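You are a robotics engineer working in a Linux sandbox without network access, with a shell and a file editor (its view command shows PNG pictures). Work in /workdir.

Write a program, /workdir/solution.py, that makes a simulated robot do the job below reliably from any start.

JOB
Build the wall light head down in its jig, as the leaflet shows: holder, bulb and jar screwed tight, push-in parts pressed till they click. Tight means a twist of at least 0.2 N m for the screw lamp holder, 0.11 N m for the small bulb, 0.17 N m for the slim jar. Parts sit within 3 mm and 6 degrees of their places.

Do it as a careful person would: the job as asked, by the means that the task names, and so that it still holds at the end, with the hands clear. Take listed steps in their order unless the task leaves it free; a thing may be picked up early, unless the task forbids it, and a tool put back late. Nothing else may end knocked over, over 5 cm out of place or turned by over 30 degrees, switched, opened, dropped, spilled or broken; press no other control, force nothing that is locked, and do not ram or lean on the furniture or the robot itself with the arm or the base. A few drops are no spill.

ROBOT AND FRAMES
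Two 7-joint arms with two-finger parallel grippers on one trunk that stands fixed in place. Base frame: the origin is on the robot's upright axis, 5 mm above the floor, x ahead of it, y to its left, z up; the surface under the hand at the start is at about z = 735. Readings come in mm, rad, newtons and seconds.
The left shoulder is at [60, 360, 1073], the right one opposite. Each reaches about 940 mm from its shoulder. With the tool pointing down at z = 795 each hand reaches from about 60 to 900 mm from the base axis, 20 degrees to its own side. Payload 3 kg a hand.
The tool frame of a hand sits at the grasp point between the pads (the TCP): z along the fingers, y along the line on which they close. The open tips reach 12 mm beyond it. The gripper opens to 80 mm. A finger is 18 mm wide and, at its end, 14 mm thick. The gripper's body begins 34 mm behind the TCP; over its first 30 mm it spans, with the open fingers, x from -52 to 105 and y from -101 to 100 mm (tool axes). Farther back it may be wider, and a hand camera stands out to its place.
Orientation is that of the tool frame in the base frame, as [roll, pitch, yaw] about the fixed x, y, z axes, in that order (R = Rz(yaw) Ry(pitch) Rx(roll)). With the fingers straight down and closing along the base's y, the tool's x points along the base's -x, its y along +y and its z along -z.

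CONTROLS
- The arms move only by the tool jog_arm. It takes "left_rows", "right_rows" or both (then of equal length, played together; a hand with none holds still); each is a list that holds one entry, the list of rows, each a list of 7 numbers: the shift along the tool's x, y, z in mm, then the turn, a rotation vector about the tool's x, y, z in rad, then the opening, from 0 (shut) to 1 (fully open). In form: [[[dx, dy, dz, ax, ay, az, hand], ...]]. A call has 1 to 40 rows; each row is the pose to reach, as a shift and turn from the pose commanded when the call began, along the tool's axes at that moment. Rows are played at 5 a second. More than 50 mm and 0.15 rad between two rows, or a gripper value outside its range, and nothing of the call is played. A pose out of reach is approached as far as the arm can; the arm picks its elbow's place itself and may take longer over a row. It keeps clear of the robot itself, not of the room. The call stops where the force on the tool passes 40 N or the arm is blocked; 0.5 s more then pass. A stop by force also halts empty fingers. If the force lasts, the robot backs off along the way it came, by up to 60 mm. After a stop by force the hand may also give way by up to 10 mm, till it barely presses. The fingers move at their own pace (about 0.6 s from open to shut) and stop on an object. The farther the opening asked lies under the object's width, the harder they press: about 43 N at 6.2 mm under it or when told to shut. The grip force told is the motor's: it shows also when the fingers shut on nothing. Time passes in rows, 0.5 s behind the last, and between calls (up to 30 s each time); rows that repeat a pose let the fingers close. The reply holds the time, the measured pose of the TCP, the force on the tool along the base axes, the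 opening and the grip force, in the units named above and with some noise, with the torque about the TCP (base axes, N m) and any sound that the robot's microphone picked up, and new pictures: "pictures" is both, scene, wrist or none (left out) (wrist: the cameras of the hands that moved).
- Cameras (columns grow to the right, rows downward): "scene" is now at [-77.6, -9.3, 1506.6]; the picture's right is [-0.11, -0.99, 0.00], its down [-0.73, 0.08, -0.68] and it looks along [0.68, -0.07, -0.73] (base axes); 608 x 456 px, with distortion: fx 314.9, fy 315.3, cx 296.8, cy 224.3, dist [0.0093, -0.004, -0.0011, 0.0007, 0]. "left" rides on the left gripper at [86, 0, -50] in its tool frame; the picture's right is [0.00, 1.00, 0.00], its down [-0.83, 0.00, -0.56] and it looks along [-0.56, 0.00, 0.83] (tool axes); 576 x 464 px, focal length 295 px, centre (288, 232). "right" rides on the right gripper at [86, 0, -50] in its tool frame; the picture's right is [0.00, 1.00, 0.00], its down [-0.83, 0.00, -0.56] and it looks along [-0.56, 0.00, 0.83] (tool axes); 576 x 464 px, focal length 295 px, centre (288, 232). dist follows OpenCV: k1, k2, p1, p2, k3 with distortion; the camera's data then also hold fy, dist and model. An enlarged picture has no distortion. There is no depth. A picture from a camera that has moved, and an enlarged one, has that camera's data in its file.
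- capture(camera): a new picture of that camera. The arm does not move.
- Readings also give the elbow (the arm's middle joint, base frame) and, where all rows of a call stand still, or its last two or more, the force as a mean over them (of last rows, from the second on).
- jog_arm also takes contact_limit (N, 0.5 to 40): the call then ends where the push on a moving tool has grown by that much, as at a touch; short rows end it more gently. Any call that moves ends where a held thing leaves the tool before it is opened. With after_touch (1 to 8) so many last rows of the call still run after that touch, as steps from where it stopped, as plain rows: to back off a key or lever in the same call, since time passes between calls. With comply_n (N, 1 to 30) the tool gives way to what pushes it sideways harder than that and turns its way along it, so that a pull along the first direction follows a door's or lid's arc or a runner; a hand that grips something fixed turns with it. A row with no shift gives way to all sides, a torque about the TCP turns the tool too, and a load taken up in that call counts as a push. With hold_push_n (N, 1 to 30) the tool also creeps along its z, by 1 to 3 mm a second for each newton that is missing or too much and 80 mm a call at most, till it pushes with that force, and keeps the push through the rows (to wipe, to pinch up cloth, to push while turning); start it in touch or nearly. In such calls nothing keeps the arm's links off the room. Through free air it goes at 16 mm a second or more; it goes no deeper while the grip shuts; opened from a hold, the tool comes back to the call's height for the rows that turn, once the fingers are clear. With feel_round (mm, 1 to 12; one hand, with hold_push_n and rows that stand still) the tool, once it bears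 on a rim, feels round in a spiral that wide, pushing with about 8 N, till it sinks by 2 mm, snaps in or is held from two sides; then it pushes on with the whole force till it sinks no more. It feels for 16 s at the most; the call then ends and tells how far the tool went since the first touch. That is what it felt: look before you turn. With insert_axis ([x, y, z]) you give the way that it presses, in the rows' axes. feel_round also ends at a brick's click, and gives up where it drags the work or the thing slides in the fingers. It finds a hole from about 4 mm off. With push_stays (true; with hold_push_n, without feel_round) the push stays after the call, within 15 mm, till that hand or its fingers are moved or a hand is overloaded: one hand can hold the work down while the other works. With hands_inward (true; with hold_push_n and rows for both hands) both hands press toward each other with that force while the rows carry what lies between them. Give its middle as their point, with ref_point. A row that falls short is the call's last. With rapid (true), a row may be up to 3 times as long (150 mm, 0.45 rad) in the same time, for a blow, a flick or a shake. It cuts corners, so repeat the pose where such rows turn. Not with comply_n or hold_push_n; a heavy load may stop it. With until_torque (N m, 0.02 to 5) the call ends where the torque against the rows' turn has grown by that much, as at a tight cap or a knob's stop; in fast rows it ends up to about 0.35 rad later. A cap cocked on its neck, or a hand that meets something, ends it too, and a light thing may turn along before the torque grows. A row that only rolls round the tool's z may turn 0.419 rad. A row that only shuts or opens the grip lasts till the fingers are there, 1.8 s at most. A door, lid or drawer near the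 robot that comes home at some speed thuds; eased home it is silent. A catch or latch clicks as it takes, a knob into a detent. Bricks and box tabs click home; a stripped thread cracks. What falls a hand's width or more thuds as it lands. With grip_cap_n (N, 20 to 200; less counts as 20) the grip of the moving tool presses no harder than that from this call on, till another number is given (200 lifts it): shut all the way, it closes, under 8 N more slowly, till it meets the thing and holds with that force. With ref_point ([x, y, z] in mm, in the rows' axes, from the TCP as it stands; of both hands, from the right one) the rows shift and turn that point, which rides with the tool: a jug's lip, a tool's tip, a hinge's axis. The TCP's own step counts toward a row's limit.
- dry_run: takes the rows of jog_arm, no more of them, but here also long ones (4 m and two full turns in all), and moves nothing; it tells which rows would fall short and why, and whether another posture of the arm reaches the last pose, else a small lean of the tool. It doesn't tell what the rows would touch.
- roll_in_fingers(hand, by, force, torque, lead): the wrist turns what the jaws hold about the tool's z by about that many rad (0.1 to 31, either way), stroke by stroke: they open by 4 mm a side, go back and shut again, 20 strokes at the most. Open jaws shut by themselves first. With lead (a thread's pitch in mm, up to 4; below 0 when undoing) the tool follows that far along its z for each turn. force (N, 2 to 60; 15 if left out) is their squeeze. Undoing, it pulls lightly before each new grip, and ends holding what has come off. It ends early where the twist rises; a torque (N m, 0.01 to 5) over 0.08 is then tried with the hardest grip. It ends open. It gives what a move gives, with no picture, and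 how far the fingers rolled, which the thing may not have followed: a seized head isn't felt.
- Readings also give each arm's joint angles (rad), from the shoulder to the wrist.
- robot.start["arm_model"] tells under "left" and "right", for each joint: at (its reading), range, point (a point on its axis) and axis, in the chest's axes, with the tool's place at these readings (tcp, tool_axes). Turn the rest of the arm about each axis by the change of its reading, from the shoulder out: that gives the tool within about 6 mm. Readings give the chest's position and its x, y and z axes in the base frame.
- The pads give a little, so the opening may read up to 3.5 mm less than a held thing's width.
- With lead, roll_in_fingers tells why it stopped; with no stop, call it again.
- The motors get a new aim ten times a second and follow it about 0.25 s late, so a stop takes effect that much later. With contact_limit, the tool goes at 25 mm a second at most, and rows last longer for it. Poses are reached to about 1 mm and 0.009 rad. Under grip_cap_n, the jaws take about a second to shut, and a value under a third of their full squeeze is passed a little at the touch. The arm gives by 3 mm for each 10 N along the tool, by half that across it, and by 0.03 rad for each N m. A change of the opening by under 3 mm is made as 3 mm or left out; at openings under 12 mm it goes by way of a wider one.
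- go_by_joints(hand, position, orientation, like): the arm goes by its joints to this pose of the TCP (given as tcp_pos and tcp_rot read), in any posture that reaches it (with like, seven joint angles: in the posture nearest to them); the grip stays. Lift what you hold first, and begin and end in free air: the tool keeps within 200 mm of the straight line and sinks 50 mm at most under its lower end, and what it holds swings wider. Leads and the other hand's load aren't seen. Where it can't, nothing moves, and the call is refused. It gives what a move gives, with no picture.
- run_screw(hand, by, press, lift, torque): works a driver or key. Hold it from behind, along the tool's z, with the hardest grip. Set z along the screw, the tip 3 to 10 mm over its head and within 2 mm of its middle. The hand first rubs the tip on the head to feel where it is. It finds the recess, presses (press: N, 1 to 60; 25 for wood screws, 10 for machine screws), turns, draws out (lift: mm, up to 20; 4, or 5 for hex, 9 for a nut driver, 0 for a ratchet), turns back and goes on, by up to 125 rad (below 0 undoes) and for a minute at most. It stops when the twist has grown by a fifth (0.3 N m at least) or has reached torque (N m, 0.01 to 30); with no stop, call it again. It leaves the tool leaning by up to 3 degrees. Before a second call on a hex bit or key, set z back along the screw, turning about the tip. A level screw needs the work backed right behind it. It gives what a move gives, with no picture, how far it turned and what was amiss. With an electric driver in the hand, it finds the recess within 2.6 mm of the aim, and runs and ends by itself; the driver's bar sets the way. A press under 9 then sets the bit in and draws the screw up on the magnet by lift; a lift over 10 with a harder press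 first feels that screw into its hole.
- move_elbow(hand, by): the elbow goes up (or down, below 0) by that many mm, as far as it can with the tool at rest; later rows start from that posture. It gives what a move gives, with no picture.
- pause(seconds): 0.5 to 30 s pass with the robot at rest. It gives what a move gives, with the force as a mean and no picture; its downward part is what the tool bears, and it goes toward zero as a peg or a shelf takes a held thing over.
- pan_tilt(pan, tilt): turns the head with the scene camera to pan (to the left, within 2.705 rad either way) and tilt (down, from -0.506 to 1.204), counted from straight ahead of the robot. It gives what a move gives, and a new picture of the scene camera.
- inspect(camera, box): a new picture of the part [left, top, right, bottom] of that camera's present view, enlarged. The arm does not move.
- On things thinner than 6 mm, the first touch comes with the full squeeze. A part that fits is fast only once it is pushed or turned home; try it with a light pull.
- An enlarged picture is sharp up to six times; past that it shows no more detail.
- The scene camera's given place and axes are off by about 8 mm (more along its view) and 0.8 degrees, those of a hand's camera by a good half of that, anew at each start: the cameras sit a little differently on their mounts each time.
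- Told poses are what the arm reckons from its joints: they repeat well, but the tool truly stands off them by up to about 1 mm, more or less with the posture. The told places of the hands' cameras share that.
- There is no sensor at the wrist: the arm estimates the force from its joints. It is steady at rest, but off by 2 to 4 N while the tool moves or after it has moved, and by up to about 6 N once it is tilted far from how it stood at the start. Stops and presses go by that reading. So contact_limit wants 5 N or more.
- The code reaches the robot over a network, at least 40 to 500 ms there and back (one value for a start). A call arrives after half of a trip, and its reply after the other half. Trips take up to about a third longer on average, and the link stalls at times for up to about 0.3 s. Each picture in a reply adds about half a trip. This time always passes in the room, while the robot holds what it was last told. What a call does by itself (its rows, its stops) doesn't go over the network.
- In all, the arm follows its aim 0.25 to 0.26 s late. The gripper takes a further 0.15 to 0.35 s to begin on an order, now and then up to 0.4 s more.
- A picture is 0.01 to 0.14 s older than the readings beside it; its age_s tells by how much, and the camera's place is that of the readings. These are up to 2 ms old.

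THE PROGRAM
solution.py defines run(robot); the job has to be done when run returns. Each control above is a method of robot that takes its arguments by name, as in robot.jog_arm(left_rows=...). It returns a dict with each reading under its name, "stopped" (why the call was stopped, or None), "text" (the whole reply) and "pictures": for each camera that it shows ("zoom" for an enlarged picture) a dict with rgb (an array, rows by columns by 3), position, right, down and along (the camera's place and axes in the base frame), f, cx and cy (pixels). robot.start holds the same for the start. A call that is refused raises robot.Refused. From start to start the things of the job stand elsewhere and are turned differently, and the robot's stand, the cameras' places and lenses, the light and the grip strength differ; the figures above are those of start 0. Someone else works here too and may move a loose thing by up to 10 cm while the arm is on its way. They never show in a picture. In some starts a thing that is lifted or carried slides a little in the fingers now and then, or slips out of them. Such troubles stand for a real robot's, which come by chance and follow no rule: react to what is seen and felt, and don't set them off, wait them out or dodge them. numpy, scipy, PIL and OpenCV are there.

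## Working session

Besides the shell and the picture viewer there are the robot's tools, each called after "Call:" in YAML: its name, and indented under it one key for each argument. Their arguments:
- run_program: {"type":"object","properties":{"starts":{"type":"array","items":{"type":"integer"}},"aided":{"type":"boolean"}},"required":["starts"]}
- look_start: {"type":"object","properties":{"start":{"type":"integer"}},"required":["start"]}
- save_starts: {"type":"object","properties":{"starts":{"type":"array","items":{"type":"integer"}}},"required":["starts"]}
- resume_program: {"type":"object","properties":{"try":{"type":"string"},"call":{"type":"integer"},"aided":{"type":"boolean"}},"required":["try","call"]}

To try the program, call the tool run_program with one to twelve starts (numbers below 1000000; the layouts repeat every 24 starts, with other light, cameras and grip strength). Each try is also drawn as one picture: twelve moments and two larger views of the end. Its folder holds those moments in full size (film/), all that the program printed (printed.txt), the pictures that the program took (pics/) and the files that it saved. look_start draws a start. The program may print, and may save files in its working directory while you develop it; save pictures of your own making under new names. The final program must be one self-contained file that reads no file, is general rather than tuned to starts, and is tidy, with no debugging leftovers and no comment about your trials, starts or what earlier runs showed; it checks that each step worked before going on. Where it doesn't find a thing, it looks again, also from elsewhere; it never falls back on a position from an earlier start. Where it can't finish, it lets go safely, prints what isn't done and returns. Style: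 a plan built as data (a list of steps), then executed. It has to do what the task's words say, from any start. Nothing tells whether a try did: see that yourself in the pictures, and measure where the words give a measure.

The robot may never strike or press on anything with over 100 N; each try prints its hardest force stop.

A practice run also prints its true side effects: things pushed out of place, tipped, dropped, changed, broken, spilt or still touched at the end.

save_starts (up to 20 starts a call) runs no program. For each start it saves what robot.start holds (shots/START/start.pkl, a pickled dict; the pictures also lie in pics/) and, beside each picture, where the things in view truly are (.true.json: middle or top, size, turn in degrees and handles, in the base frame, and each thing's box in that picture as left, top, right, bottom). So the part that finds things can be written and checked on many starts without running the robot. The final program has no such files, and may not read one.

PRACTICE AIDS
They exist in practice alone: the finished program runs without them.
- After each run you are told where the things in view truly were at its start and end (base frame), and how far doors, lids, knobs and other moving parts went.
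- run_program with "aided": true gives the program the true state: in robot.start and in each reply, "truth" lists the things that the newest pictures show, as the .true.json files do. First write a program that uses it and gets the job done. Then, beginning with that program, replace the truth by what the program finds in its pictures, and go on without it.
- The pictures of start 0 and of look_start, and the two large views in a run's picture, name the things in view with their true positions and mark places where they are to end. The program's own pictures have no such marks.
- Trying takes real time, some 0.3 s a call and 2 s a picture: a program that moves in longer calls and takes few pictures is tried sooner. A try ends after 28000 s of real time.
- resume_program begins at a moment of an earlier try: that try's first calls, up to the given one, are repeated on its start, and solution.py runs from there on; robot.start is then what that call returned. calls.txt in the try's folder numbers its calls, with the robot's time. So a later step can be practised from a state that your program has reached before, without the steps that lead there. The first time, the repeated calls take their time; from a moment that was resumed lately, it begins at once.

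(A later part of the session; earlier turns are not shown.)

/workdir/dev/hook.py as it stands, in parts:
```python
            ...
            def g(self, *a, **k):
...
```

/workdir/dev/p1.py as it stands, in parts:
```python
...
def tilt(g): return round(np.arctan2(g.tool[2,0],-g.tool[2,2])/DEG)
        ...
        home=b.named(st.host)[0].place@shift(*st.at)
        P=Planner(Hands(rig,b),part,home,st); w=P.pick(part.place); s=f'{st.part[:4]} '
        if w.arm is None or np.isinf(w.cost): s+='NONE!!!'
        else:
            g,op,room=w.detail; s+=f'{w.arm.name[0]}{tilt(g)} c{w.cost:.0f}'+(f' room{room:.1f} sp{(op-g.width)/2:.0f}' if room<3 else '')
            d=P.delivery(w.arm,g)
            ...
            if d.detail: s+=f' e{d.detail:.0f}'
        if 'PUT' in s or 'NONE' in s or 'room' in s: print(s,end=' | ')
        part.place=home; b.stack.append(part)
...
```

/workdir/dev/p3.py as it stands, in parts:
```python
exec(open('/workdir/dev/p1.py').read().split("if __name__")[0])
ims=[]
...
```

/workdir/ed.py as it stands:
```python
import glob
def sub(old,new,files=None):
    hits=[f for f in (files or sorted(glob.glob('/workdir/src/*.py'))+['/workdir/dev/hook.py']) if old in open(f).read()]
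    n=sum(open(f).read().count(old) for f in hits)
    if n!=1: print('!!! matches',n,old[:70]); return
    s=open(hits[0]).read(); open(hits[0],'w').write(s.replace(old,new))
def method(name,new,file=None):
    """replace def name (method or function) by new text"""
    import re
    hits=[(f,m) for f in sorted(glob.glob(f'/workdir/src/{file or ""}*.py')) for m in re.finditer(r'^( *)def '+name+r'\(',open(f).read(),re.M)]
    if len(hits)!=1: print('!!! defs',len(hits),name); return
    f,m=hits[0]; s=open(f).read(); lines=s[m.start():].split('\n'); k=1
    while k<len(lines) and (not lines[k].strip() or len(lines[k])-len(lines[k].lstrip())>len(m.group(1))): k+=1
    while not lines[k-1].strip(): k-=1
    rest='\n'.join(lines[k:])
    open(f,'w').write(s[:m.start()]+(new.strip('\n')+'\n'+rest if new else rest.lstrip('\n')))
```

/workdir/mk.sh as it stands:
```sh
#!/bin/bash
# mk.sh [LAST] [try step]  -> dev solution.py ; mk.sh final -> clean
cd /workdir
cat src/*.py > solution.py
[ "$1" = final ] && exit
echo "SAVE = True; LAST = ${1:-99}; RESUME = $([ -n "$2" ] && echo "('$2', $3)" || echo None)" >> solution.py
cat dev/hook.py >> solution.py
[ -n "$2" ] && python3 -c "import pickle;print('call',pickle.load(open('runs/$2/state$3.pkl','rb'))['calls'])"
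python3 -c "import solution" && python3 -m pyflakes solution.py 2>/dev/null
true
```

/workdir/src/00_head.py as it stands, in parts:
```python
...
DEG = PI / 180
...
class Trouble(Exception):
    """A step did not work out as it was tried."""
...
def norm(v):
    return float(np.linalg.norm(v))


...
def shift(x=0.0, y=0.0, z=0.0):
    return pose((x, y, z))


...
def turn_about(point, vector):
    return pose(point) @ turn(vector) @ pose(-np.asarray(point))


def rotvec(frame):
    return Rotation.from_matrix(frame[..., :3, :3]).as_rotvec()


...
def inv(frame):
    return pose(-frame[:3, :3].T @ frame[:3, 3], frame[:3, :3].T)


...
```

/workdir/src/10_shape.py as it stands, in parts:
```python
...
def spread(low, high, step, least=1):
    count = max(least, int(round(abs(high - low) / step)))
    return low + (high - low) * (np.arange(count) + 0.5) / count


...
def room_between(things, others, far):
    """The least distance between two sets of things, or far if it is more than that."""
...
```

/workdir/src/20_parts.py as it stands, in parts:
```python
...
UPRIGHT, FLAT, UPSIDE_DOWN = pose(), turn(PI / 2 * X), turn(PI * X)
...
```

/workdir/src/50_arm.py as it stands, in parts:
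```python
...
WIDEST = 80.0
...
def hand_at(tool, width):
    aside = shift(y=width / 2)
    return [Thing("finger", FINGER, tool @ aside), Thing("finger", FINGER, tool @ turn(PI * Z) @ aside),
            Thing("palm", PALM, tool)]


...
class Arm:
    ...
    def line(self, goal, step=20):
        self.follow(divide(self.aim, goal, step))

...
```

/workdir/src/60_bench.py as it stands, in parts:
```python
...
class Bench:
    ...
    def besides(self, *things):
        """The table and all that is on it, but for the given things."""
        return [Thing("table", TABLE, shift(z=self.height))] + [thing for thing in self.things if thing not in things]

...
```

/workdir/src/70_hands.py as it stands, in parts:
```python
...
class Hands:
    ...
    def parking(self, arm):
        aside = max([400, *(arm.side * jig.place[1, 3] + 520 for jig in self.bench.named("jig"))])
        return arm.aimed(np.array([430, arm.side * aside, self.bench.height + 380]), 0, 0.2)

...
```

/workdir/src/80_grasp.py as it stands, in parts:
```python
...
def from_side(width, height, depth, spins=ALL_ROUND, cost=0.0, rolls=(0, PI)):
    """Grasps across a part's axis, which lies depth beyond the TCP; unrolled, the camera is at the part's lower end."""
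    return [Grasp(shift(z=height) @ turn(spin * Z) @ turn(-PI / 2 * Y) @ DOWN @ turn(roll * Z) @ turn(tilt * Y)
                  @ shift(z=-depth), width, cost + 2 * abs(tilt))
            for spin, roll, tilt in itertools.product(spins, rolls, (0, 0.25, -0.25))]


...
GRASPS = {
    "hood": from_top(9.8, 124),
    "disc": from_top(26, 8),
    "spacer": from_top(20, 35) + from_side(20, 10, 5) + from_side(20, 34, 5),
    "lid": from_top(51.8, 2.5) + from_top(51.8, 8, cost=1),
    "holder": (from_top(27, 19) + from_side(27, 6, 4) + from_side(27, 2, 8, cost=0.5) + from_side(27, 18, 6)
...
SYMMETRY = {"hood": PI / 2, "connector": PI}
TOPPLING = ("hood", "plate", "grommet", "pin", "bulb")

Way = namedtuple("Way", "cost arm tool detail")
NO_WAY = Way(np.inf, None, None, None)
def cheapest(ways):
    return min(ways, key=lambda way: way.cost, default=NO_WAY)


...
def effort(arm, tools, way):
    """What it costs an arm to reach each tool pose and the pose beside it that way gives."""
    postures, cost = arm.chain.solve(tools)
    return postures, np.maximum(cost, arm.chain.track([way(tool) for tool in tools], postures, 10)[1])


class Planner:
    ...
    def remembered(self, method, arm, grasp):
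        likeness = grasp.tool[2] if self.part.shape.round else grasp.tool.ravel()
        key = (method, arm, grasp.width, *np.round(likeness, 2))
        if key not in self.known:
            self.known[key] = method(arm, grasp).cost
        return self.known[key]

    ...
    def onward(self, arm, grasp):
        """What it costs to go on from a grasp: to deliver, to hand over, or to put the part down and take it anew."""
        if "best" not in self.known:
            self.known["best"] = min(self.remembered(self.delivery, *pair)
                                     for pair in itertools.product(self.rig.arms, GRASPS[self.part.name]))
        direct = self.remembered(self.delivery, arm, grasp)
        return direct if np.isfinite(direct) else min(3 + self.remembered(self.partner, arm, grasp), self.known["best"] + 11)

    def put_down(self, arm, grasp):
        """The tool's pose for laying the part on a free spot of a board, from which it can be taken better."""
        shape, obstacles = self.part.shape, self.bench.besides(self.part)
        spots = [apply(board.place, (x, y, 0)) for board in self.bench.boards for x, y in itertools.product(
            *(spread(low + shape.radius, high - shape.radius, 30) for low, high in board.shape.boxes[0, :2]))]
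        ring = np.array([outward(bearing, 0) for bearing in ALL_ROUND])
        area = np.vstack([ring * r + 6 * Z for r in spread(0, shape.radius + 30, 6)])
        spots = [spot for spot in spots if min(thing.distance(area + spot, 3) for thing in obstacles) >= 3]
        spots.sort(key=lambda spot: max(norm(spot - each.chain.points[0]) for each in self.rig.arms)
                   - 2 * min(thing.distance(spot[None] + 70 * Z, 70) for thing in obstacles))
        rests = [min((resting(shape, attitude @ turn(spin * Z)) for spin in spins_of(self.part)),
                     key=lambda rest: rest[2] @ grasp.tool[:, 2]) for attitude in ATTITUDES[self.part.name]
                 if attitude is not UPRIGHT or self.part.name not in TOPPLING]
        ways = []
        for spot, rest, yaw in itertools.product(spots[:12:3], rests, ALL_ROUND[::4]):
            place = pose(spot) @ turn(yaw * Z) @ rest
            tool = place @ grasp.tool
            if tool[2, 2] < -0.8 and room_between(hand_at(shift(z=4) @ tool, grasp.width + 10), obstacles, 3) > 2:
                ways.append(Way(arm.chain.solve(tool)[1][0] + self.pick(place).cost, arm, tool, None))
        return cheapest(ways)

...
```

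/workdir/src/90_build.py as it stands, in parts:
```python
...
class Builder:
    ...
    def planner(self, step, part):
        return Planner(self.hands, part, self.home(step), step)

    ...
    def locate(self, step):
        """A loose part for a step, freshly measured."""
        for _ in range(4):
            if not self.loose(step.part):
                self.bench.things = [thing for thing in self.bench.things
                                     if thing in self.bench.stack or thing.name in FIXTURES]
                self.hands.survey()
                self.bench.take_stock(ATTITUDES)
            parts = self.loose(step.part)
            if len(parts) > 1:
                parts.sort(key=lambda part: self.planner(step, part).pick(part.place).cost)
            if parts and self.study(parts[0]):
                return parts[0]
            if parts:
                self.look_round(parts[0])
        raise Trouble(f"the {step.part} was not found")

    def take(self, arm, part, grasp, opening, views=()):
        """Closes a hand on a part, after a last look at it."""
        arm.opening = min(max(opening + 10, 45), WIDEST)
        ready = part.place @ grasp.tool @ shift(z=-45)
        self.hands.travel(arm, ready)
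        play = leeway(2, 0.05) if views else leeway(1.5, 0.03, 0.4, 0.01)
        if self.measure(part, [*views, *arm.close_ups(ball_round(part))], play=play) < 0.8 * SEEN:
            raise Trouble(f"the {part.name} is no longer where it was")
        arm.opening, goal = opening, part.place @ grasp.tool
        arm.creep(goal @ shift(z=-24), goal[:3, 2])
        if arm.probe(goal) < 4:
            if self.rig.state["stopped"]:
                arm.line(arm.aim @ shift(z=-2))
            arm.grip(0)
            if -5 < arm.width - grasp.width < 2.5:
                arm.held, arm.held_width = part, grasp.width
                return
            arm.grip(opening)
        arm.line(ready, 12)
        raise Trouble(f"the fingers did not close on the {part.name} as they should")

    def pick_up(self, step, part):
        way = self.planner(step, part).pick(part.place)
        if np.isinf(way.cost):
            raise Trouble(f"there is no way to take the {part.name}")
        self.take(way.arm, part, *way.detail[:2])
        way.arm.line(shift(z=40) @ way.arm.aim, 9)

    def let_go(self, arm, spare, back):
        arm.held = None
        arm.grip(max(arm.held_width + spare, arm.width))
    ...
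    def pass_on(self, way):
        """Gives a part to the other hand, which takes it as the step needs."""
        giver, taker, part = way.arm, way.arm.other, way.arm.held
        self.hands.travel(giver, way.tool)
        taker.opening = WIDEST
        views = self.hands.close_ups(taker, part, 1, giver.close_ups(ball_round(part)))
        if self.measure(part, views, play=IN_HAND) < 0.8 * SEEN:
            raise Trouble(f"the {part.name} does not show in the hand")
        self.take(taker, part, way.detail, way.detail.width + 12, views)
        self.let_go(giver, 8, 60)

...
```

View /workdir/v/a.png

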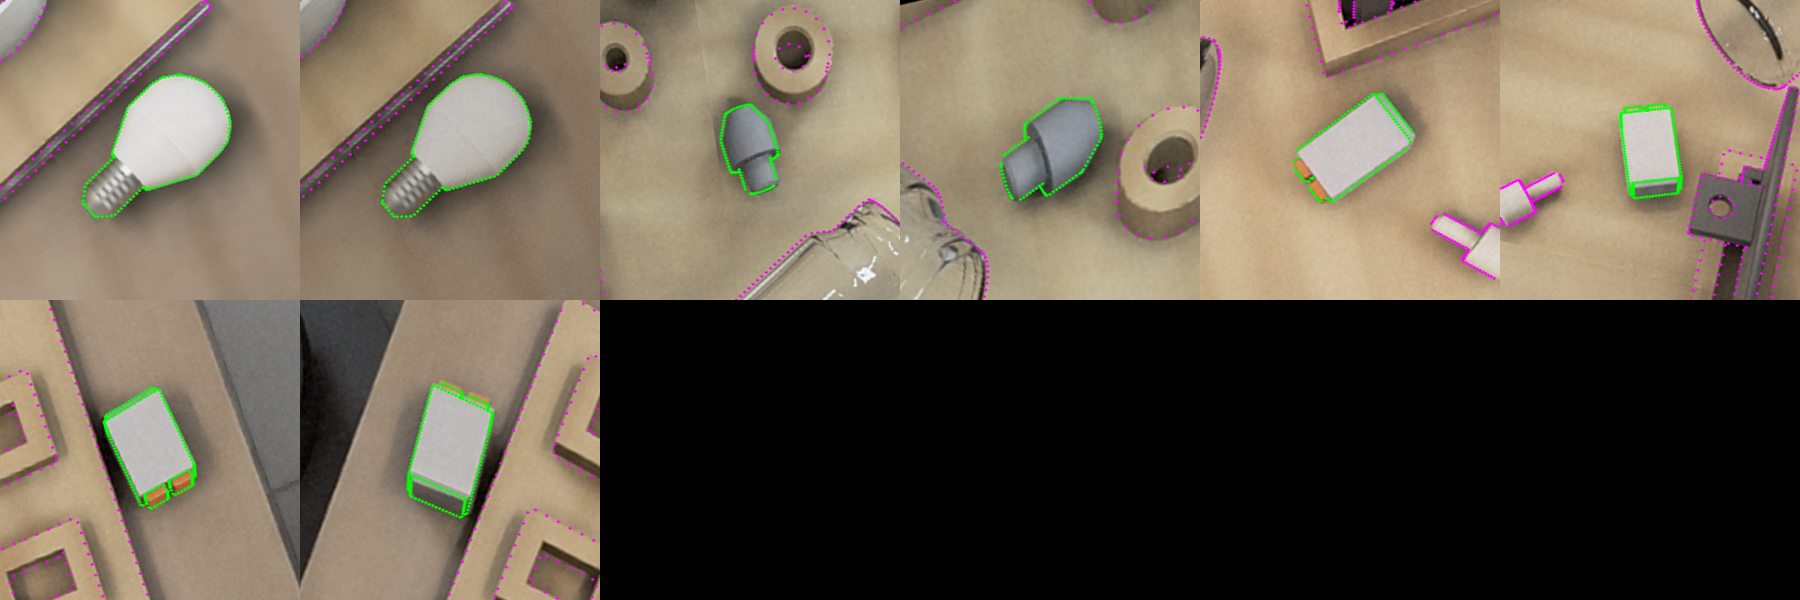

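```bash
cd /workdir && python3 - <<'E'
from ed import *
method('pick','''
    def room_for(self, tool, opening, obstacles, needed):
        """The least room on the hand's way down to a grasp; the fingertips may come nearer to the ground."""
        room = 4.0
        for back, up in ((4, 0), (0, 0), (15, 0), (READY, 0), (READY, 30), (READY, 70), (READY, 120), (READY, 170)):
            if room > needed:
                hand = hand_at(shift(z=up) @ tool @ shift(z=-back), opening)
                room = min(room, room_between(hand, obstacles, 4) + 2 * (back == 0))
        return room

    def pick(self, place, skews=(UPRIGHT,)):
        """The best way to take the part from a place; a hand that comes askew turns the part as it closes."""
        obstacles = self.bench.besides(self.part)
        options = [(grasp, skew) for grasp in GRASPS[self.part.name] for skew in skews
                   if (place @ grasp.tool @ skew)[2, 2] < -0.75]
        tools = [place @ grasp.tool @ skew for grasp, skew in options]
        ways = []
        for arm in self.rig.arms if options else ():
            crowding = max(0, 400 - abs(place[1, 3] - self.hands.parking(arm.other)[1, 3])) ** 3 / 2e6
            for (grasp, skew), tool, cost in zip(options, tools, effort(arm, tools, lambda at: at @ shift(z=-READY))[1]):
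                if np.isfinite(cost):
                    cost += crowding + grasp.cost + 4 * (1 + tool[2, 2]) + 12 * (3 - np.trace(skew[:3, :3]))
                    ways.append(Way(cost + self.onward(arm, grasp), arm, tool, (grasp, skew)))
        best = NO_WAY
        for way in sorted(ways, key=lambda way: way.cost):
            grasp, skew = way.detail
            for spare in (2.5, 4.5, 7) if way.cost < best.cost else ():
                opening = min((grasp.width + 18 * norm(skew[1, ::2])) / skew[1, 1] + 2 * spare, WIDEST)
                needed = max(4 - np.sqrt((best.cost - way.cost) / 0.5), -1)
                room = self.room_for(way.tool, opening, obstacles, needed)
                if room <= needed:
                    break
                cost = way.cost + 0.5 * (4 - room) ** 2 + 0.2 * (7 - spare)
                best = cheapest([best, Way(cost, way.arm, way.tool, (grasp, opening, skew, room))])
        return best

    def best_pick(self):
        way = self.pick(self.part.place)
        if way.cost > self.known.get("best", 0) + 9:
            way = cheapest([way, self.pick(self.part.place, SKEWS)])
        return way
''')
sub("itertools.product(spins, rolls, (0, 0.25, -0.25))","itertools.product(spins, rolls, (0, 0.25, -0.25, 0.55))")
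sub('''TOPPLING = ''','''SKEWS = [turn_about(6 * Z, (lean, 0, yaw)) for lean, yaw in
         ((0, 0.22), (0, -0.22), (0, 0.45), (0, -0.45), (0.22, 0), (-0.22, 0))]
READY = 40.0  # how far short of a grasp the hand stops for a last look
TOPPLING = ''')
sub('''        return direct if np.isfinite(direct) else min(3 + self.remembered(self.partner, arm, grasp), self.known["best"] + 11)''',
'''        if np.isfinite(direct):
            return direct
        return min(3 + self.remembered(self.partner, arm, grasp), self.known["best"] + 9 + self.part.shape.radius / 10)''')
sub("self.planner(step, part).pick(part.place).cost","self.planner(step, part).best_pick().cost")
method('pick_up','''
    def pick_up(self, step, part):
        way = self.planner(step, part).best_pick()
        if np.isinf(way.cost):
            raise Trouble(f"there is no way to take the {part.name}")
        arm = way.arm
        self.take(arm, part, *way.detail[:3])
        arm.line(shift(z=READY) @ arm.aim if part.place[2, 2] > 0.98 else arm.aim @ shift(z=-READY), 9)
''')
sub("def take(self, arm, part, grasp, opening, views=()):","def take(self, arm, part, grasp, opening, skew=UPRIGHT, views=()):")
sub("ready = part.place @ grasp.tool @ shift(z=-45)","ready = part.place @ grasp.tool @ skew @ shift(z=-READY)")
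sub("arm.opening, goal = opening, part.place @ grasp.tool","arm.opening, goal = opening, part.place @ grasp.tool @ skew")
sub("                arm.held, arm.held_width = part, grasp.width\n","                part.place = goal @ inv(grasp.tool)\n                arm.held, arm.held_width = part, grasp.width\n")
sub("way.detail.width + 12, views)","way.detail.width + 12, views=views)")
sub("w=P.pick(part.place)","w=P.best_pick()",['dev/p1.py'])
sub("g,op,room=w.detail; s+=f'{w.arm.name[0]}{tilt(g)} c{w.cost:.0f}'","g,op,sk,room=w.detail; s+=f'{w.arm.name[0]} w{g.width} v{np.arccos(-w.tool[2,2])/DEG:.0f} c{w.cost:.0f}'+(f' skew{rotvec(sk).round(1)}' if sk is not UPRIGHT else '')",['dev/p1.py'])
sub("if 'PUT' in s or","if 'PUT' in s or 'skew' in s or",['dev/p1.py'])
sub("if room<3 else","if room<2 else",['dev/p1.py'])
sub("spread(0, shape.radius + 30, 6)","spread(0, max(shape.radius, 45), 6)")
sub("spread(low + shape.radius, high - shape.radius, 30)","spread(low + 45, high - 45, 30)")
E
./mk.sh; (timeout 570 python3 dev/p1.py 8 2 4 5 10 > /tmp/a.txt 2>&1 &  timeout 570 python3 dev/p1.py 11 6 7 9 > /tmp/b.txt 2>&1; wait; cat /tmp/a.txt /tmp/b.txt)
```

```text
== 8 [750. 104.] 110
pipe l w2 v20 c3 skew[0.2 0.  0. ] | conn r w20 v19 c9 skew[-0.2  0.   0. ] H3 t-16 | conn r w20 v17 c12 skew[-0.2  0.   0. ] H5 t-16 e8 | cove l w18.8 v20 c6 skew[-0.2  0.   0. ] | pin r w6 v13 c9 skew[-0.2  0.   0. ] room2.0 sp7 H2 t0 e1 | 45 s
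== 2 [554. -97.] -70
conn r w20 v31 c15 skew[0.  0.  0.2] room1.2 sp9 H4 t-16 | grom r w11.6 v28 c8 skew[0.2 0.  0. ] H2 t0 | bulb r w13.4 v21 c14 skew[ 0.   0.  -0.4] room0.5 sp8 H1 t0 | 55 s
== 4 [552. -76.] -149
conn l w20 v16 c11 skew[-0.2  0.   0. ] H4 t-8 e8 | grom r w18 v12 c16 skew[0.  0.  0.2] PUT4 | 56 s
== 5 [656.  60.] -94
grom r w18 v5 c11 PUT4 | 55 s
== 10 [540.  73.] 86
conn r w20 v14 c12 skew[-0.2  0.   0. ] room1.6 sp5 H3 t-16 | pin r w6 v15 c15 skew[ 0.   0.  -0.2] room-0.1 sp7 H2 t0 e1 | 57 s
== 11 [ 710. -150.] -47
conn r w34 v1 c14 PUT7 | grom r w18 v4 c12 PUT4 | 47 s
== 6 [584. -31.] -143
conn r w34 v14 c13 skew[0.  0.  0.2] room0.9 sp9 H4 t-24 | grom r w26 v15 c7 skew[0.  0.  0.2] H4 t-24 | 56 s
== 7 [642.  -3.] -19
conn r w20 v21 c16 skew[ 0.   0.  -0.2] PUT6 | 42 s
== 9 [576.  39.] 16
grom r w26 v15 c7 skew[ 0.   0.  -0.2] H4 t-24 | bulb r w31.2 v22 c13 PUT4 | 59 s
```

```bash
cd /workdir && ls && wc -l src/*.py dev/*.py && cat src/00_head.py src/10_shape.py src/20_parts.py src/25_plan.py
```

```text
dev
ed.py
lg
mk.sh
pics
runs
shots
solution.py
src
start0
tools_truth.py
tx
v
    94 src/00_head.py
   230 src/10_shape.py
    64 src/20_parts.py
    26 src/25_plan.py
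   182 src/30_fit.py
   191 src/35_search.py
    72 src/40_kin.py
   207 src/50_arm.py
    99 src/60_bench.py
   130 src/70_hands.py
   242 src/80_grasp.py
   311 src/90_build.py
     8 dev/dat.py
    27 dev/e3.py
   118 dev/hook.py
    85 dev/lab.py
    11 dev/m2.py
    25 dev/mont.py
    28 dev/p1.py
    19 dev/p2.py
    15 dev/p3.py
    21 dev/s4.py
    13 dev/s5.py
    19 dev/s6.py
  2237 total
"""Builds the wall light head down in its jig, in the order of the leaflet.

Lengths are in mm, angles in rad, and a pose is a 4 x 4 matrix in the base frame.
"""
import itertools
from collections import namedtuple

import cv2
import numpy as np
from scipy.spatial.transform import Rotation

cv2.setNumThreads(1)

PI = np.pi
DEG = PI / 180
X, Y, Z = np.eye(3)


class Trouble(Exception):
    """A step did not work out as it was tried."""


class Dropped(Trouble):
    """A part is no longer in the hand."""


# ---------------------------------------------------------------- poses

def unit(v):
    v = np.asarray(v, float)
    return v / np.maximum(np.linalg.norm(v, axis=-1, keepdims=True), 1e-12)


def norm(v):
    return float(np.linalg.norm(v))


def pose(position=(0, 0, 0), axes=None):
    out = np.eye(4)
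    out[:3, 3] = position
    if axes is not None:
        out[:3, :3] = axes[:3, :3]
    return out


def shift(x=0.0, y=0.0, z=0.0):
    return pose((x, y, z))


def turn(vector):
    return pose(axes=cv2.Rodrigues(np.asarray(vector, float))[0])


def turn_about(point, vector):
    return pose(point) @ turn(vector) @ pose(-np.asarray(point))


def rotvec(frame):
    return Rotation.from_matrix(frame[..., :3, :3]).as_rotvec()


def swing(a, b):
    """The shortest rotation vector that takes direction a to direction b."""
    axis = np.cross(a, b)
    return unit(axis) * np.arctan2(norm(axis), np.dot(a, b))


def inv(frame):
    return pose(-frame[:3, :3].T @ frame[:3, 3], frame[:3, :3].T)


def apply(frame, points):
    return np.asarray(points, float) @ frame[:3, :3].T + frame[:3, 3]


def gap(a, b):
    """Distance and angle between two poses."""
    return norm(a[:3, 3] - b[:3, 3]), norm(rotvec(inv(a) @ b))


def between(a, b, share):
    axes = a @ turn(share * rotvec(inv(a) @ b))
    return pose(a[:3, 3] + share * (b[:3, 3] - a[:3, 3]), axes)


def heading(frame):
    return np.arctan2(frame[1, 0], frame[0, 0])


def wrap(angle, period=2 * PI):
    return (angle + period / 2) % period - period / 2


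DOWN = turn(PI * Y)


# ---------------------------------------------------------------- solid models

WOOD, WHITE, GREY, BLACK, RED, BRASS, ORANGE, STEEL, GLASS = range(9)

Block = namedtuple("Block", "colour x y z")
Lathe = namedtuple("Lathe", "colour profile at", defaults=[(0, 0)])


def tube(colour, inner, outer, low, high, at=(0, 0)):
    return Lathe(colour, [(inner, low), (outer, low), (outer, high), (inner, high)], at)


def fence(colour, x, y, z, wall):
    """Four walls round the opening x by y."""
    wide = (x[0] - wall, x[1] + wall)
    return [Block(colour, wide, (y[0] - wall, y[0]), z), Block(colour, wide, (y[1], y[1] + wall), z),
            Block(colour, (wide[0], x[0]), y, z), Block(colour, (x[1], wide[1]), y, z)]


def both_sides(colour, x, y, z):
    return [Block(colour, x, y, z), Block(colour, x, (-y[1], -y[0]), z)]


def spread(low, high, step, least=1):
    count = max(least, int(round(abs(high - low) / step)))
    return low + (high - low) * (np.arange(count) + 0.5) / count


def sample(count, most):
    """Up to most indices, scattered evenly over count."""
    return np.arange(count) if count <= most else (np.arange(most) * 0.618034 % 1 * count).astype(int)


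def columns(*parts):
    count = max(len(np.atleast_2d(part)) for part in parts)
    return np.hstack([np.broadcast_to(part, (count, np.shape(part)[-1])) for part in parts])


class Shape:
    """A union of blocks and of solids of revolution (profiles of (r, z), counter-clockwise).

    marks are mouths of holes (x, y, z, r) that show all round; r is negative where they face down.
    """

    def __init__(self, *solids, marks=(), step=2.0):
        self.step = step
        blocks = [solid for solid in solids if isinstance(solid, Block)]
        self.lathes = [solid for solid in solids if isinstance(solid, Lathe)]
        self.boxes = np.array([block[1:] for block in blocks], float).reshape(-1, 3, 2)
        self.cones = np.array([(*lathe.at, *a, *b, lathe.colour) for lathe in self.lathes
                               for a, b in zip(lathe.profile, np.roll(lathe.profile, -1, axis=0))
                               if a[0] + b[0] > 0], float).reshape(-1, 7)
        self.colours = np.array([block.colour for block in blocks] + list(self.cones[:, 6]), int)
        edges = np.vstack([edge for box in self.boxes for edge in self.box_edges(box)]
                          + [edge for lathe in self.lathes for edge in self.rims(lathe)])
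        first, second, both = (self.distance(edges[:, :3] + a * edges[:, 6:9] + b * edges[:, 9:]) > 0
                               for a, b in ((0.05, -0.04), (-0.04, 0.05), (0.05, 0.05)))
        free = np.where(both, first & second, first | second)
        self.edges = np.vstack([edges[free]] + [self.circle((x, y), abs(r), z, (0, np.sign(r)), (0, -np.sign(r)))
                                                for x, y, z, r in marks])
        self.low, self.high = edges[:, :3].min(axis=0), edges[:, :3].max(axis=0)
        self.middle = (self.low + self.high) / 2
        self.radius = np.linalg.norm(edges[:, :3] - self.middle, axis=1).max()
        skin = np.vstack(list(self.faces(1.6 * step)))
        self.skin = skin[self.distance(skin[:, :3] + 0.1 * skin[:, 3:6]) > 0]
        self.points = np.vstack([self.skin[:, :3], self.edges[::2, :3]])
        self.colour = np.bincount(self.skin[:, 6].astype(int)).argmax()
        self.round, self.known_looks = not blocks, {}

    def box_edges(self, box):
        for k, i, j in itertools.product(range(3), (0, 1), (0, 1)):
            along, first, second = np.roll(np.eye(3), -k, axis=0)
            corner = first * box[(k + 1) % 3, i] + second * box[(k + 2) % 3, j]
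            points = corner + np.outer(spread(*box[k], self.step), along)
            yield columns(points, along, first * (2 * i - 1), second * (2 * j - 1))

    def circle(self, at, r, z, first, second, step=None):
        angles = spread(0, 2 * PI, (step or self.step) / r, 8)
        out = np.outer(np.cos(angles), X) + np.outer(np.sin(angles), Y)
        return columns(r * out + (*at, z), np.cross(Z, out),
                       first[0] * out + first[1] * Z, second[0] * out + second[1] * Z)

    def rims(self, lathe):
        profile = np.array(lathe.profile, float)
        normals = unit(np.roll(profile, -1, axis=0) - profile)[:, ::-1] * (1, -1)
        for (r, z), before, after in zip(profile, np.roll(normals, 1, axis=0), normals):
            if r > 0 and before[0] * after[1] > before[1] * after[0]:
                yield self.circle(lathe.at, r, z, before, after)

    def faces(self, step):
        """Points of the surface, with normal and colour."""
        for (box, colour), k, i in itertools.product(zip(self.boxes, self.colours), range(3), (0, 1)):
            ticks = [[box[k, i]] if n == k else spread(*box[n], step) for n in range(3)]
            yield columns(list(itertools.product(*ticks)), np.eye(3)[k] * (2 * i - 1), [colour])
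        for x, y, r0, z0, r1, z1, colour in self.cones:
            normal = unit((z1 - z0, r0 - r1))
            for share in spread(0, 1, step / np.hypot(r1 - r0, z1 - z0)):
                ring = self.circle((x, y), r0 + share * (r1 - r0), z0 + share * (z1 - z0), normal, normal, step)
                yield columns(ring[:, :3], ring[:, 6:9], [colour])

    def outline(self, eye):
        """Points where the surface turns away from the eye, with tangent and outward direction."""
        sight = eye - self.edges[:, :3]
        edges = self.edges[(sight * self.edges[:, 6:9]).sum(axis=1) * (sight * self.edges[:, 9:]).sum(axis=1) < 0]
        found = [np.hstack([edges[:, :6], edges[:, 6:9] + 0.99 * edges[:, 9:]])]
        for x, y, r0, z0, r1, z1, _ in self.cones[self.cones[:, 5] > self.cones[:, 3] + 1.2]:
            cos = (r0 + (eye[2] - z0) * (r1 - r0) / (z1 - z0)) / max(np.hypot(eye[0] - x, eye[1] - y), 1e-6)
            if abs(cos) < 1:
                shares = spread(0, 1, self.step / np.hypot(r1 - r0, z1 - z0))
                for angle in np.arctan2(eye[1] - y, eye[0] - x) + np.arccos(cos) * np.array([1, -1]):
                    out = np.array([np.cos(angle), np.sin(angle), 0])
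                    run = (r1 - r0) * out + (z1 - z0) * Z
                    side = np.empty((len(shares), 9))
                    side[:, :3] = r0 * out + (x, y, z0) + np.outer(shares, run)
                    side[:, 3:6], side[:, 6:] = run / norm(run), out
                    found.append(side)
        found = np.vstack(found)
        return found[:, :3], found[:, 3:6], unit(found[:, 6:])

    def showing(self, eye, points, outward):
        """Which outline points the shape itself does not hide, and which have one colour on both sides."""
        depth, colour = self.hit(eye, np.vstack([points + 0.15 * outward, points - 0.3 * outward]) - eye)
        beside, (behind, own) = depth[:len(points)], colour.reshape(2, -1)
        return beside > 0.997, np.isfinite(beside) & (behind == own)

    def looks(self, eye):
        """A sample of what shows from about that side: outline points, their tangents, skin points, their colours."""
        key = tuple(np.round(6 * unit(eye - self.middle)))
        if key not in self.known_looks:
            eye = self.middle + 400 * unit(np.add(key, 0.01))
            points, tangents, outward = self.outline(eye)
            skin = self.skin[(unit(eye - self.skin[:, :3]) * self.skin[:, 3:6]).sum(axis=1) > 0.3]
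            rim, face = sample(len(points), 200), sample(len(skin), 100)
            shown, faint = self.showing(eye, points[rim], outward[rim])
            rim = rim[shown & ~faint]
            face = face[self.hit(eye, skin[face, :3] - eye)[0] > 0.998]
            rim, face = rim[sample(len(rim), 56)], face[sample(len(face), 32)]
            self.known_looks[key] = points[rim], tangents[rim], skin[face, :3], skin[face, 6].astype(int)
        return self.known_looks[key]

    def hit(self, eye, rays):
        """Where each ray first meets the shape, in lengths of the ray, and the colour there."""
        depths = []
        with np.errstate(divide="ignore", invalid="ignore"):
            if len(self.boxes):
                near, far = -np.inf, np.inf
                for k in range(3):
                    a, b = (np.outer(1 / rays[:, k], self.boxes[:, k, i] - eye[k]) for i in (0, 1))
                    near, far = np.maximum(near, np.minimum(a, b)), np.minimum(far, np.maximum(a, b))
                depths.append(np.where((near < far) & (near > 0), near, np.inf))
            if len(self.cones):
                x, y, r0, z0, r1, z1, _ = self.cones.T
                rise = np.where(z1 == z0, 0.01, z1 - z0)
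                slope = (r1 - r0) / rise
                ox, oy, r = eye[0] - x, eye[1] - y, r0 + slope * (eye[2] - z0)
                dx, dy, dz = rays.T[:, :, None]
                a = dx * dx + dy * dy - (slope * dz) ** 2
                b = ox * dx + oy * dy - r * slope * dz
                root = np.sqrt(b * b - a * (ox * ox + oy * oy - r * r))
                both = np.stack([-b - root, root - b]) / a
                share = (eye[2] - z0 + both * dz) / rise
                depths.append(np.where((share >= 0) & (share <= 1) & (both > 0), both, np.inf).min(axis=0))
        depths = np.hstack(depths)
        return depths.min(axis=1), self.colours[depths.argmin(axis=1)]

    def distance(self, points):
        """Distance of points from the surface, negative inside."""
        least = np.full(len(points), np.inf)
        for box in self.boxes:
            over = np.maximum(box[:, 0] - points, points - box[:, 1])
            outside = np.maximum(over, 0)
            least = np.minimum(least, np.sqrt(np.einsum("ij,ij->i", outside, outside))
                               + np.minimum(over.max(axis=1), 0))
        for lathe in self.lathes:
            start = np.array(lathe.profile, float)
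            dr, dz = (np.roll(start, -1, axis=0) - start).T
            r = np.hypot(points[:, 0] - lathe.at[0], points[:, 1] - lathe.at[1])[:, None] - start[:, 0]
            z = points[:, 2:] - start[:, 1]
            share = np.clip((r * dr + z * dz) / (dr * dr + dz * dz), 0, 1)
            away = np.hypot(r - share * dr, z - share * dz)[:, 2 * start[:, 0] + dr > 0].min(axis=1)
            crossings = ((z >= 0) != (z >= dz)) & ((z * dr - r * dz) * dz > 0)
            least = np.minimum(least, np.where(crossings.sum(axis=1) % 2, -away, away))
        return least


class Thing:
    """A shape with a place."""

    def __init__(self, name, shape, place):
        self.name, self.shape, self.place = name, shape, place

    @property
    def middle(self):
        return apply(self.place, self.shape.middle)

    def at(self, place):
        return Thing(self.name, self.shape, place)

    def distance(self, points, far):
        """The least distance of points from the thing, or far if it is more than that."""
        points = apply(inv(self.place), points)
        near = ((points > self.shape.low - far) & (points < self.shape.high + far)).all(axis=1)
        return min(far, self.shape.distance(points[near]).min()) if near.any() else far


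def room_between(things, others, far):
    """The least distance between two sets of things, or far if it is more than that."""
    balls = [np.array([(*thing.middle, thing.shape.radius) for thing in group]).reshape(-1, 4) for group in (things, others)]
    apart = np.linalg.norm(balls[0][:, None, :3] - balls[1][:, :3], axis=2) - balls[0][:, 3:] - balls[1][:, 3]
    for i, j in np.argwhere(apart < far):
        for a, b in ((things[i], others[j]), (others[j], things[i])) if far > -3 else ():
            far = min(far, a.distance(apply(b.place, b.shape.points), max(far, 0)))
    return far


def in_sight(eye, points, things):
    """Which points no thing hides from the eye."""
    rays = points - eye
    length = np.linalg.norm(rays, axis=1)
    free = np.ones(len(points), bool)
    for thing in things:
        middle = thing.middle - eye
        along = np.clip(rays @ middle / length, 0, length)
        near = free & (middle @ middle - 2 * along * (rays @ middle) / length + along ** 2 < thing.shape.radius ** 2)
        if near.any() and thing.shape.colour != GLASS:
            depth = thing.shape.hit(apply(inv(thing.place), eye), rays[near] @ thing.place[:3, :3])[0]
            free[near] = (1 - depth) * length[near] < 1.2
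    return free


# ---------------------------------------------------------------- the kit, each part as it stands in the jig

POST = [(0, 18), (4, 18), (4, 96), (2, 98), (0, 98)]
BOARD = 9.0
SHAPES = {
    "jig": Shape(Block(STEEL, (-80, 100), (-70, 70), (2.3, 10)), Block(WOOD, (-78, 98), (-68, 68), (10, 18)),
                 tube(WHITE, 42.3, 44.4, 18, 58), *fence(WOOD, (-7.4, 7.4), (-7.4, 7.4), (18, 36), 8.8),
                 Lathe(WOOD, POST, (66.8, 39.8)), Lathe(WOOD, POST, (66.8, -39.8)), step=4),
    "leaflet": Shape(Block(WHITE, (0, 3), (-210, 210), (0, 297)), step=12),
    "left board": Shape(Block(WOOD, (-75, 195), (-237, 73), (-BOARD, 0)), tube(WHITE, 42.3, 44.4, 0, 40),
                        tube(WOOD, 7.5, 15, 0, 16, (140, -195)), step=4),
    "right board": Shape(Block(WOOD, (-234, 36), (-135, 175), (-BOARD, 0)),
                         *fence(WOOD, (0, 12.7), (-51, 51), (0, 20), 8),
                         *fence(WOOD, (-206.6, -191.4), (-112.4, -91.2), (0, 10), 8),
                         *fence(WOOD, (-151.6, -136.4), (-112.4, -91.2), (0, 10), 8),
                         tube(WOOD, 6.1, 13, 0, 11.3, (-84, -100)), tube(WOOD, 3.5, 11, 0, 16, (-24, -100)), step=4),
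    "hood": Shape(Lathe(BLACK, [(0, 17), (8, 17), (62, 50), (62, 52), (0, 52)]),
                  Lathe(STEEL, [(0, 52), (4.9, 52), (4.9, 148.5), (3.7, 150), (0, 150)]),
                  Block(BLACK, (-7, 7), (-7, 7), (0.8, 20)), step=2.5),
    "disc": Shape(Lathe(WHITE, [(5.6, 0), (40.5, 0), (41.9, 1.5), (41.9, 4.6), (40.5, 6), (13, 6), (13, 20),
                                (6.8, 20), (5.6, 19)]), marks=[(0, 0, 19, 5.6)]),
    "spacer": Shape(Lathe(GREY, [(6.8, 0), (9.95, 0), (9.95, 44), (6.8, 44), (5.6, 43), (5.6, 1)]),
                    marks=[(0, 0, 43, 5.6)], step=1.5),
    "lid": Shape(Lathe(BRASS, [(6.2, 0.2), (25.9, 0.2), (25.9, 15), (24, 15), (23, 14), (23, 3), (6.2, 3)])),
    "holder": Shape(Lathe(WHITE, [(6.7, 0.1), (13.5, 0.1), (13.5, 36.9), (8.8, 36.9), (7.3, 35.5), (7.3, 18),
                                  (5.3, 18), (5.3, 1.5)]), marks=[(0, 0, 35.5, 7.3), (0, 0, 1.5, -5.3)], step=1.5),
    "sleeve": Shape(Lathe(RED, [(15.3, 0.1), (18, 0.1), (18, 21.9), (15.3, 21.9), (14.2, 21), (14.2, 1)])),
    "pipe": Shape(tube(BLACK, 42.9, 44.9, 0, 110), *fence(BLACK, (50.5, 89.5), (-32.5, 32.5), (0, 40), 2.5),
                  Block(BLACK, (43, 48), (-35, 35), (0, 40)), Block(BLACK, (50.5, 89.5), (-32.5, 32.5), (0, 22)),
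                  *both_sides(BLACK, (89, 92), (35, 41), (0, 37)), *both_sides(BLACK, (28, 43), (32, 35), (0, 40)),
                  *both_sides(BLACK, (37, 43), (22, 32), (0, 40)),
                  Block(WHITE, (50.5, 62.7), (-32.5, 32.5), (22, 32.3)), Block(WHITE, (77.3, 89.5), (-32.5, 32.5), (22, 32.3)),
                  Block(WHITE, (62.7, 77.3), (-4.7, 4.7), (22, 32.3)),
                  *both_sides(WHITE, (62.7, 77.3), (25.3, 32.5), (22, 32.3)), step=3),
    "connector": Shape(Block(WHITE, (-7, 7), (-10, 10), (2, 31)), Block(WHITE, (-5.8, 5.8), (-8.8, 8.8), (0, 2)),
                       *both_sides(ORANGE, (-4.7, 4.7), (1, 8), (31, 34)), step=1.2),
    "cover": Shape(Block(BLACK, (-22, 22), (-35, 35), (6, 28.1)), *both_sides(BLACK, (-18, 18), (30, 32), (0, 6)),
                   Lathe(BLACK, [(6.1, 28.1), (9.4, 28.1), (9.4, 40), (7.1, 40), (6.1, 39.2)], (0, -14)),
                   marks=[(11, 19, 28.1, 3.4)]),
    "grommet": Shape(Lathe(GREY, [(0, 0), (4.6, 0), (5.8, 1.2), (5.8, 9), (9, 9), (9, 19), (5, 26), (0, 26)]), step=1),
    "plate": Shape(Block(BLACK, (9, 12), (-50, 50), (0, 100)), Block(BLACK, (-12, 9), (9, 29), (63, 68)),
                   *both_sides(BLACK, (1.8, 9), (42, 46), (0, 40)), *both_sides(BLACK, (1.8, 4.9), (36.5, 42), (0, 40)),
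                   marks=[(-3, 19, 68, 3.8)], step=3),
    "pin": Shape(Lathe(WHITE, [(0, 0), (1.8, 0), (3, 1.2), (3, 15), (7, 15), (7, 27), (6, 28), (0, 28)]), step=1),
    "bulb": Shape(Lathe(STEEL, [(0, 0), (3, 0), (6.7, 5), (6.7, 20), (0, 20)]),
                  Lathe(WHITE, [(0, 20), (8.3, 20), (15.6, 36), (15.6, 48), (14.8, 52.5), (11.5, 57.5), (6.2, 61), (0, 62)]),
                  step=1.5),
    "jar": Shape(Lathe(GLASS, [(0, 0), (21.3, 0), (21.3, 15), (26, 22), (26, 93), (24, 95), (0, 95)])),
    "collar": Shape(Lathe(BLACK, [(39, 0), (41, 0), (42.4, 2), (42.4, 7), (47, 7), (47, 10.3), (30, 10.3), (30, 24.6), (27.2, 24.6),
                                  (27.2, 7.5), (39, 7.5)])),
}
LEAFLET_STAND = Shape(Block(WHITE, (-8, 150), (-220, 220), (-12, 302)), step=12)

# How things may lie about, in the order in which they are looked for.
UPRIGHT, FLAT, UPSIDE_DOWN = pose(), turn(PI / 2 * X), turn(PI * X)
ATTITUDES = {
    "jig": [UPRIGHT], "leaflet": [turn(0.51 * Y)], "hood": [UPRIGHT], "pipe": [UPRIGHT], "left board": [UPRIGHT],
    "right board": [UPRIGHT], "plate": [UPRIGHT], "disc": [UPRIGHT], "collar": [UPRIGHT], "cover": [UPRIGHT],
    "lid": [UPRIGHT], "sleeve": [UPRIGHT, FLAT], "bulb": [UPRIGHT, turn(78 * DEG * X)], "holder": [UPRIGHT, FLAT],
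    "spacer": [UPRIGHT, FLAT], "connector": [UPRIGHT, FLAT, turn(PI / 2 * Y)],
    "grommet": [UPRIGHT, FLAT], "pin": [UPRIGHT, FLAT, UPSIDE_DOWN], "jar": [UPRIGHT, FLAT],
}


# ---------------------------------------------------------------- the plan

# The part goes to the point at of its host. It is lined up at each of the offsets via on the way there, engages at
# the height entry, may be let go to slide the last fall by itself, and is pushed or screwed home over the last bite.
Step = namedtuple("Step", "part host at via entry fall bite torque lead", defaults=[0, 0, 0, 0])
PLAN = [
    Step("hood", "jig", (0, 0, 18.3), [(0, 0, 47)], 17.7),
    Step("disc", "hood", (0, 0, 52), [(0, 0, 107)], 98, fall=50),
    Step("spacer", "hood", (0, 0, 72), [(0, 0, 86)], 78, fall=6),
    Step("disc", "hood", (0, 0, 116), [(0, 0, 43)], 34, fall=3),
    Step("lid", "hood", (0, 0, 136), [(0, 0, 22)], 14, fall=3),
    Step("holder", "hood", (0, 0, 139), [(0, 0, 20)], 11, bite=10, torque=0.2, lead=1.5),
    Step("sleeve", "holder", (0, 0, 0), [(0, 0, 45)], 37, fall=3),
    Step("pipe", "hood", (0, 0, 52), [(0, 0, 130), (0, 0, 80)], 70, fall=10),
    Step("connector", "pipe", (70, 15, 22), [(0, 0, 22)], 10.3, fall=10, bite=8),
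    Step("connector", "pipe", (70, -15, 22), [(0, 0, 22)], 10.3, fall=10, bite=8),
    Step("cover", "pipe", (70, 0, 34), [(0, 0, 27)], 6, fall=3, bite=5),
    Step("grommet", "cover", (0, -14, 31), [(0, 0, 17)], 9, bite=6),
    Step("plate", "pipe", (83.3, 0, 0), [(3, 0, 68), (3, 0, 45)], 37, fall=3, bite=10),
    Step("pin", "plate", (-3, 19, 53), [(0, 0, 23)], 15, fall=6, bite=8),
    Step("bulb", "holder", (0, 0, 18), [(0, 0, 27)], 19, bite=12, torque=0.11, lead=2.8),
    Step("jar", "lid", (0, 0, 3), [(0, 0, 88), (0, 0, 32)], 12, bite=10, torque=0.17, lead=3),
    Step("collar", "pipe", (0, 0, 103), [(0, 0, 86)], 72, fall=28, bite=6),
]
```

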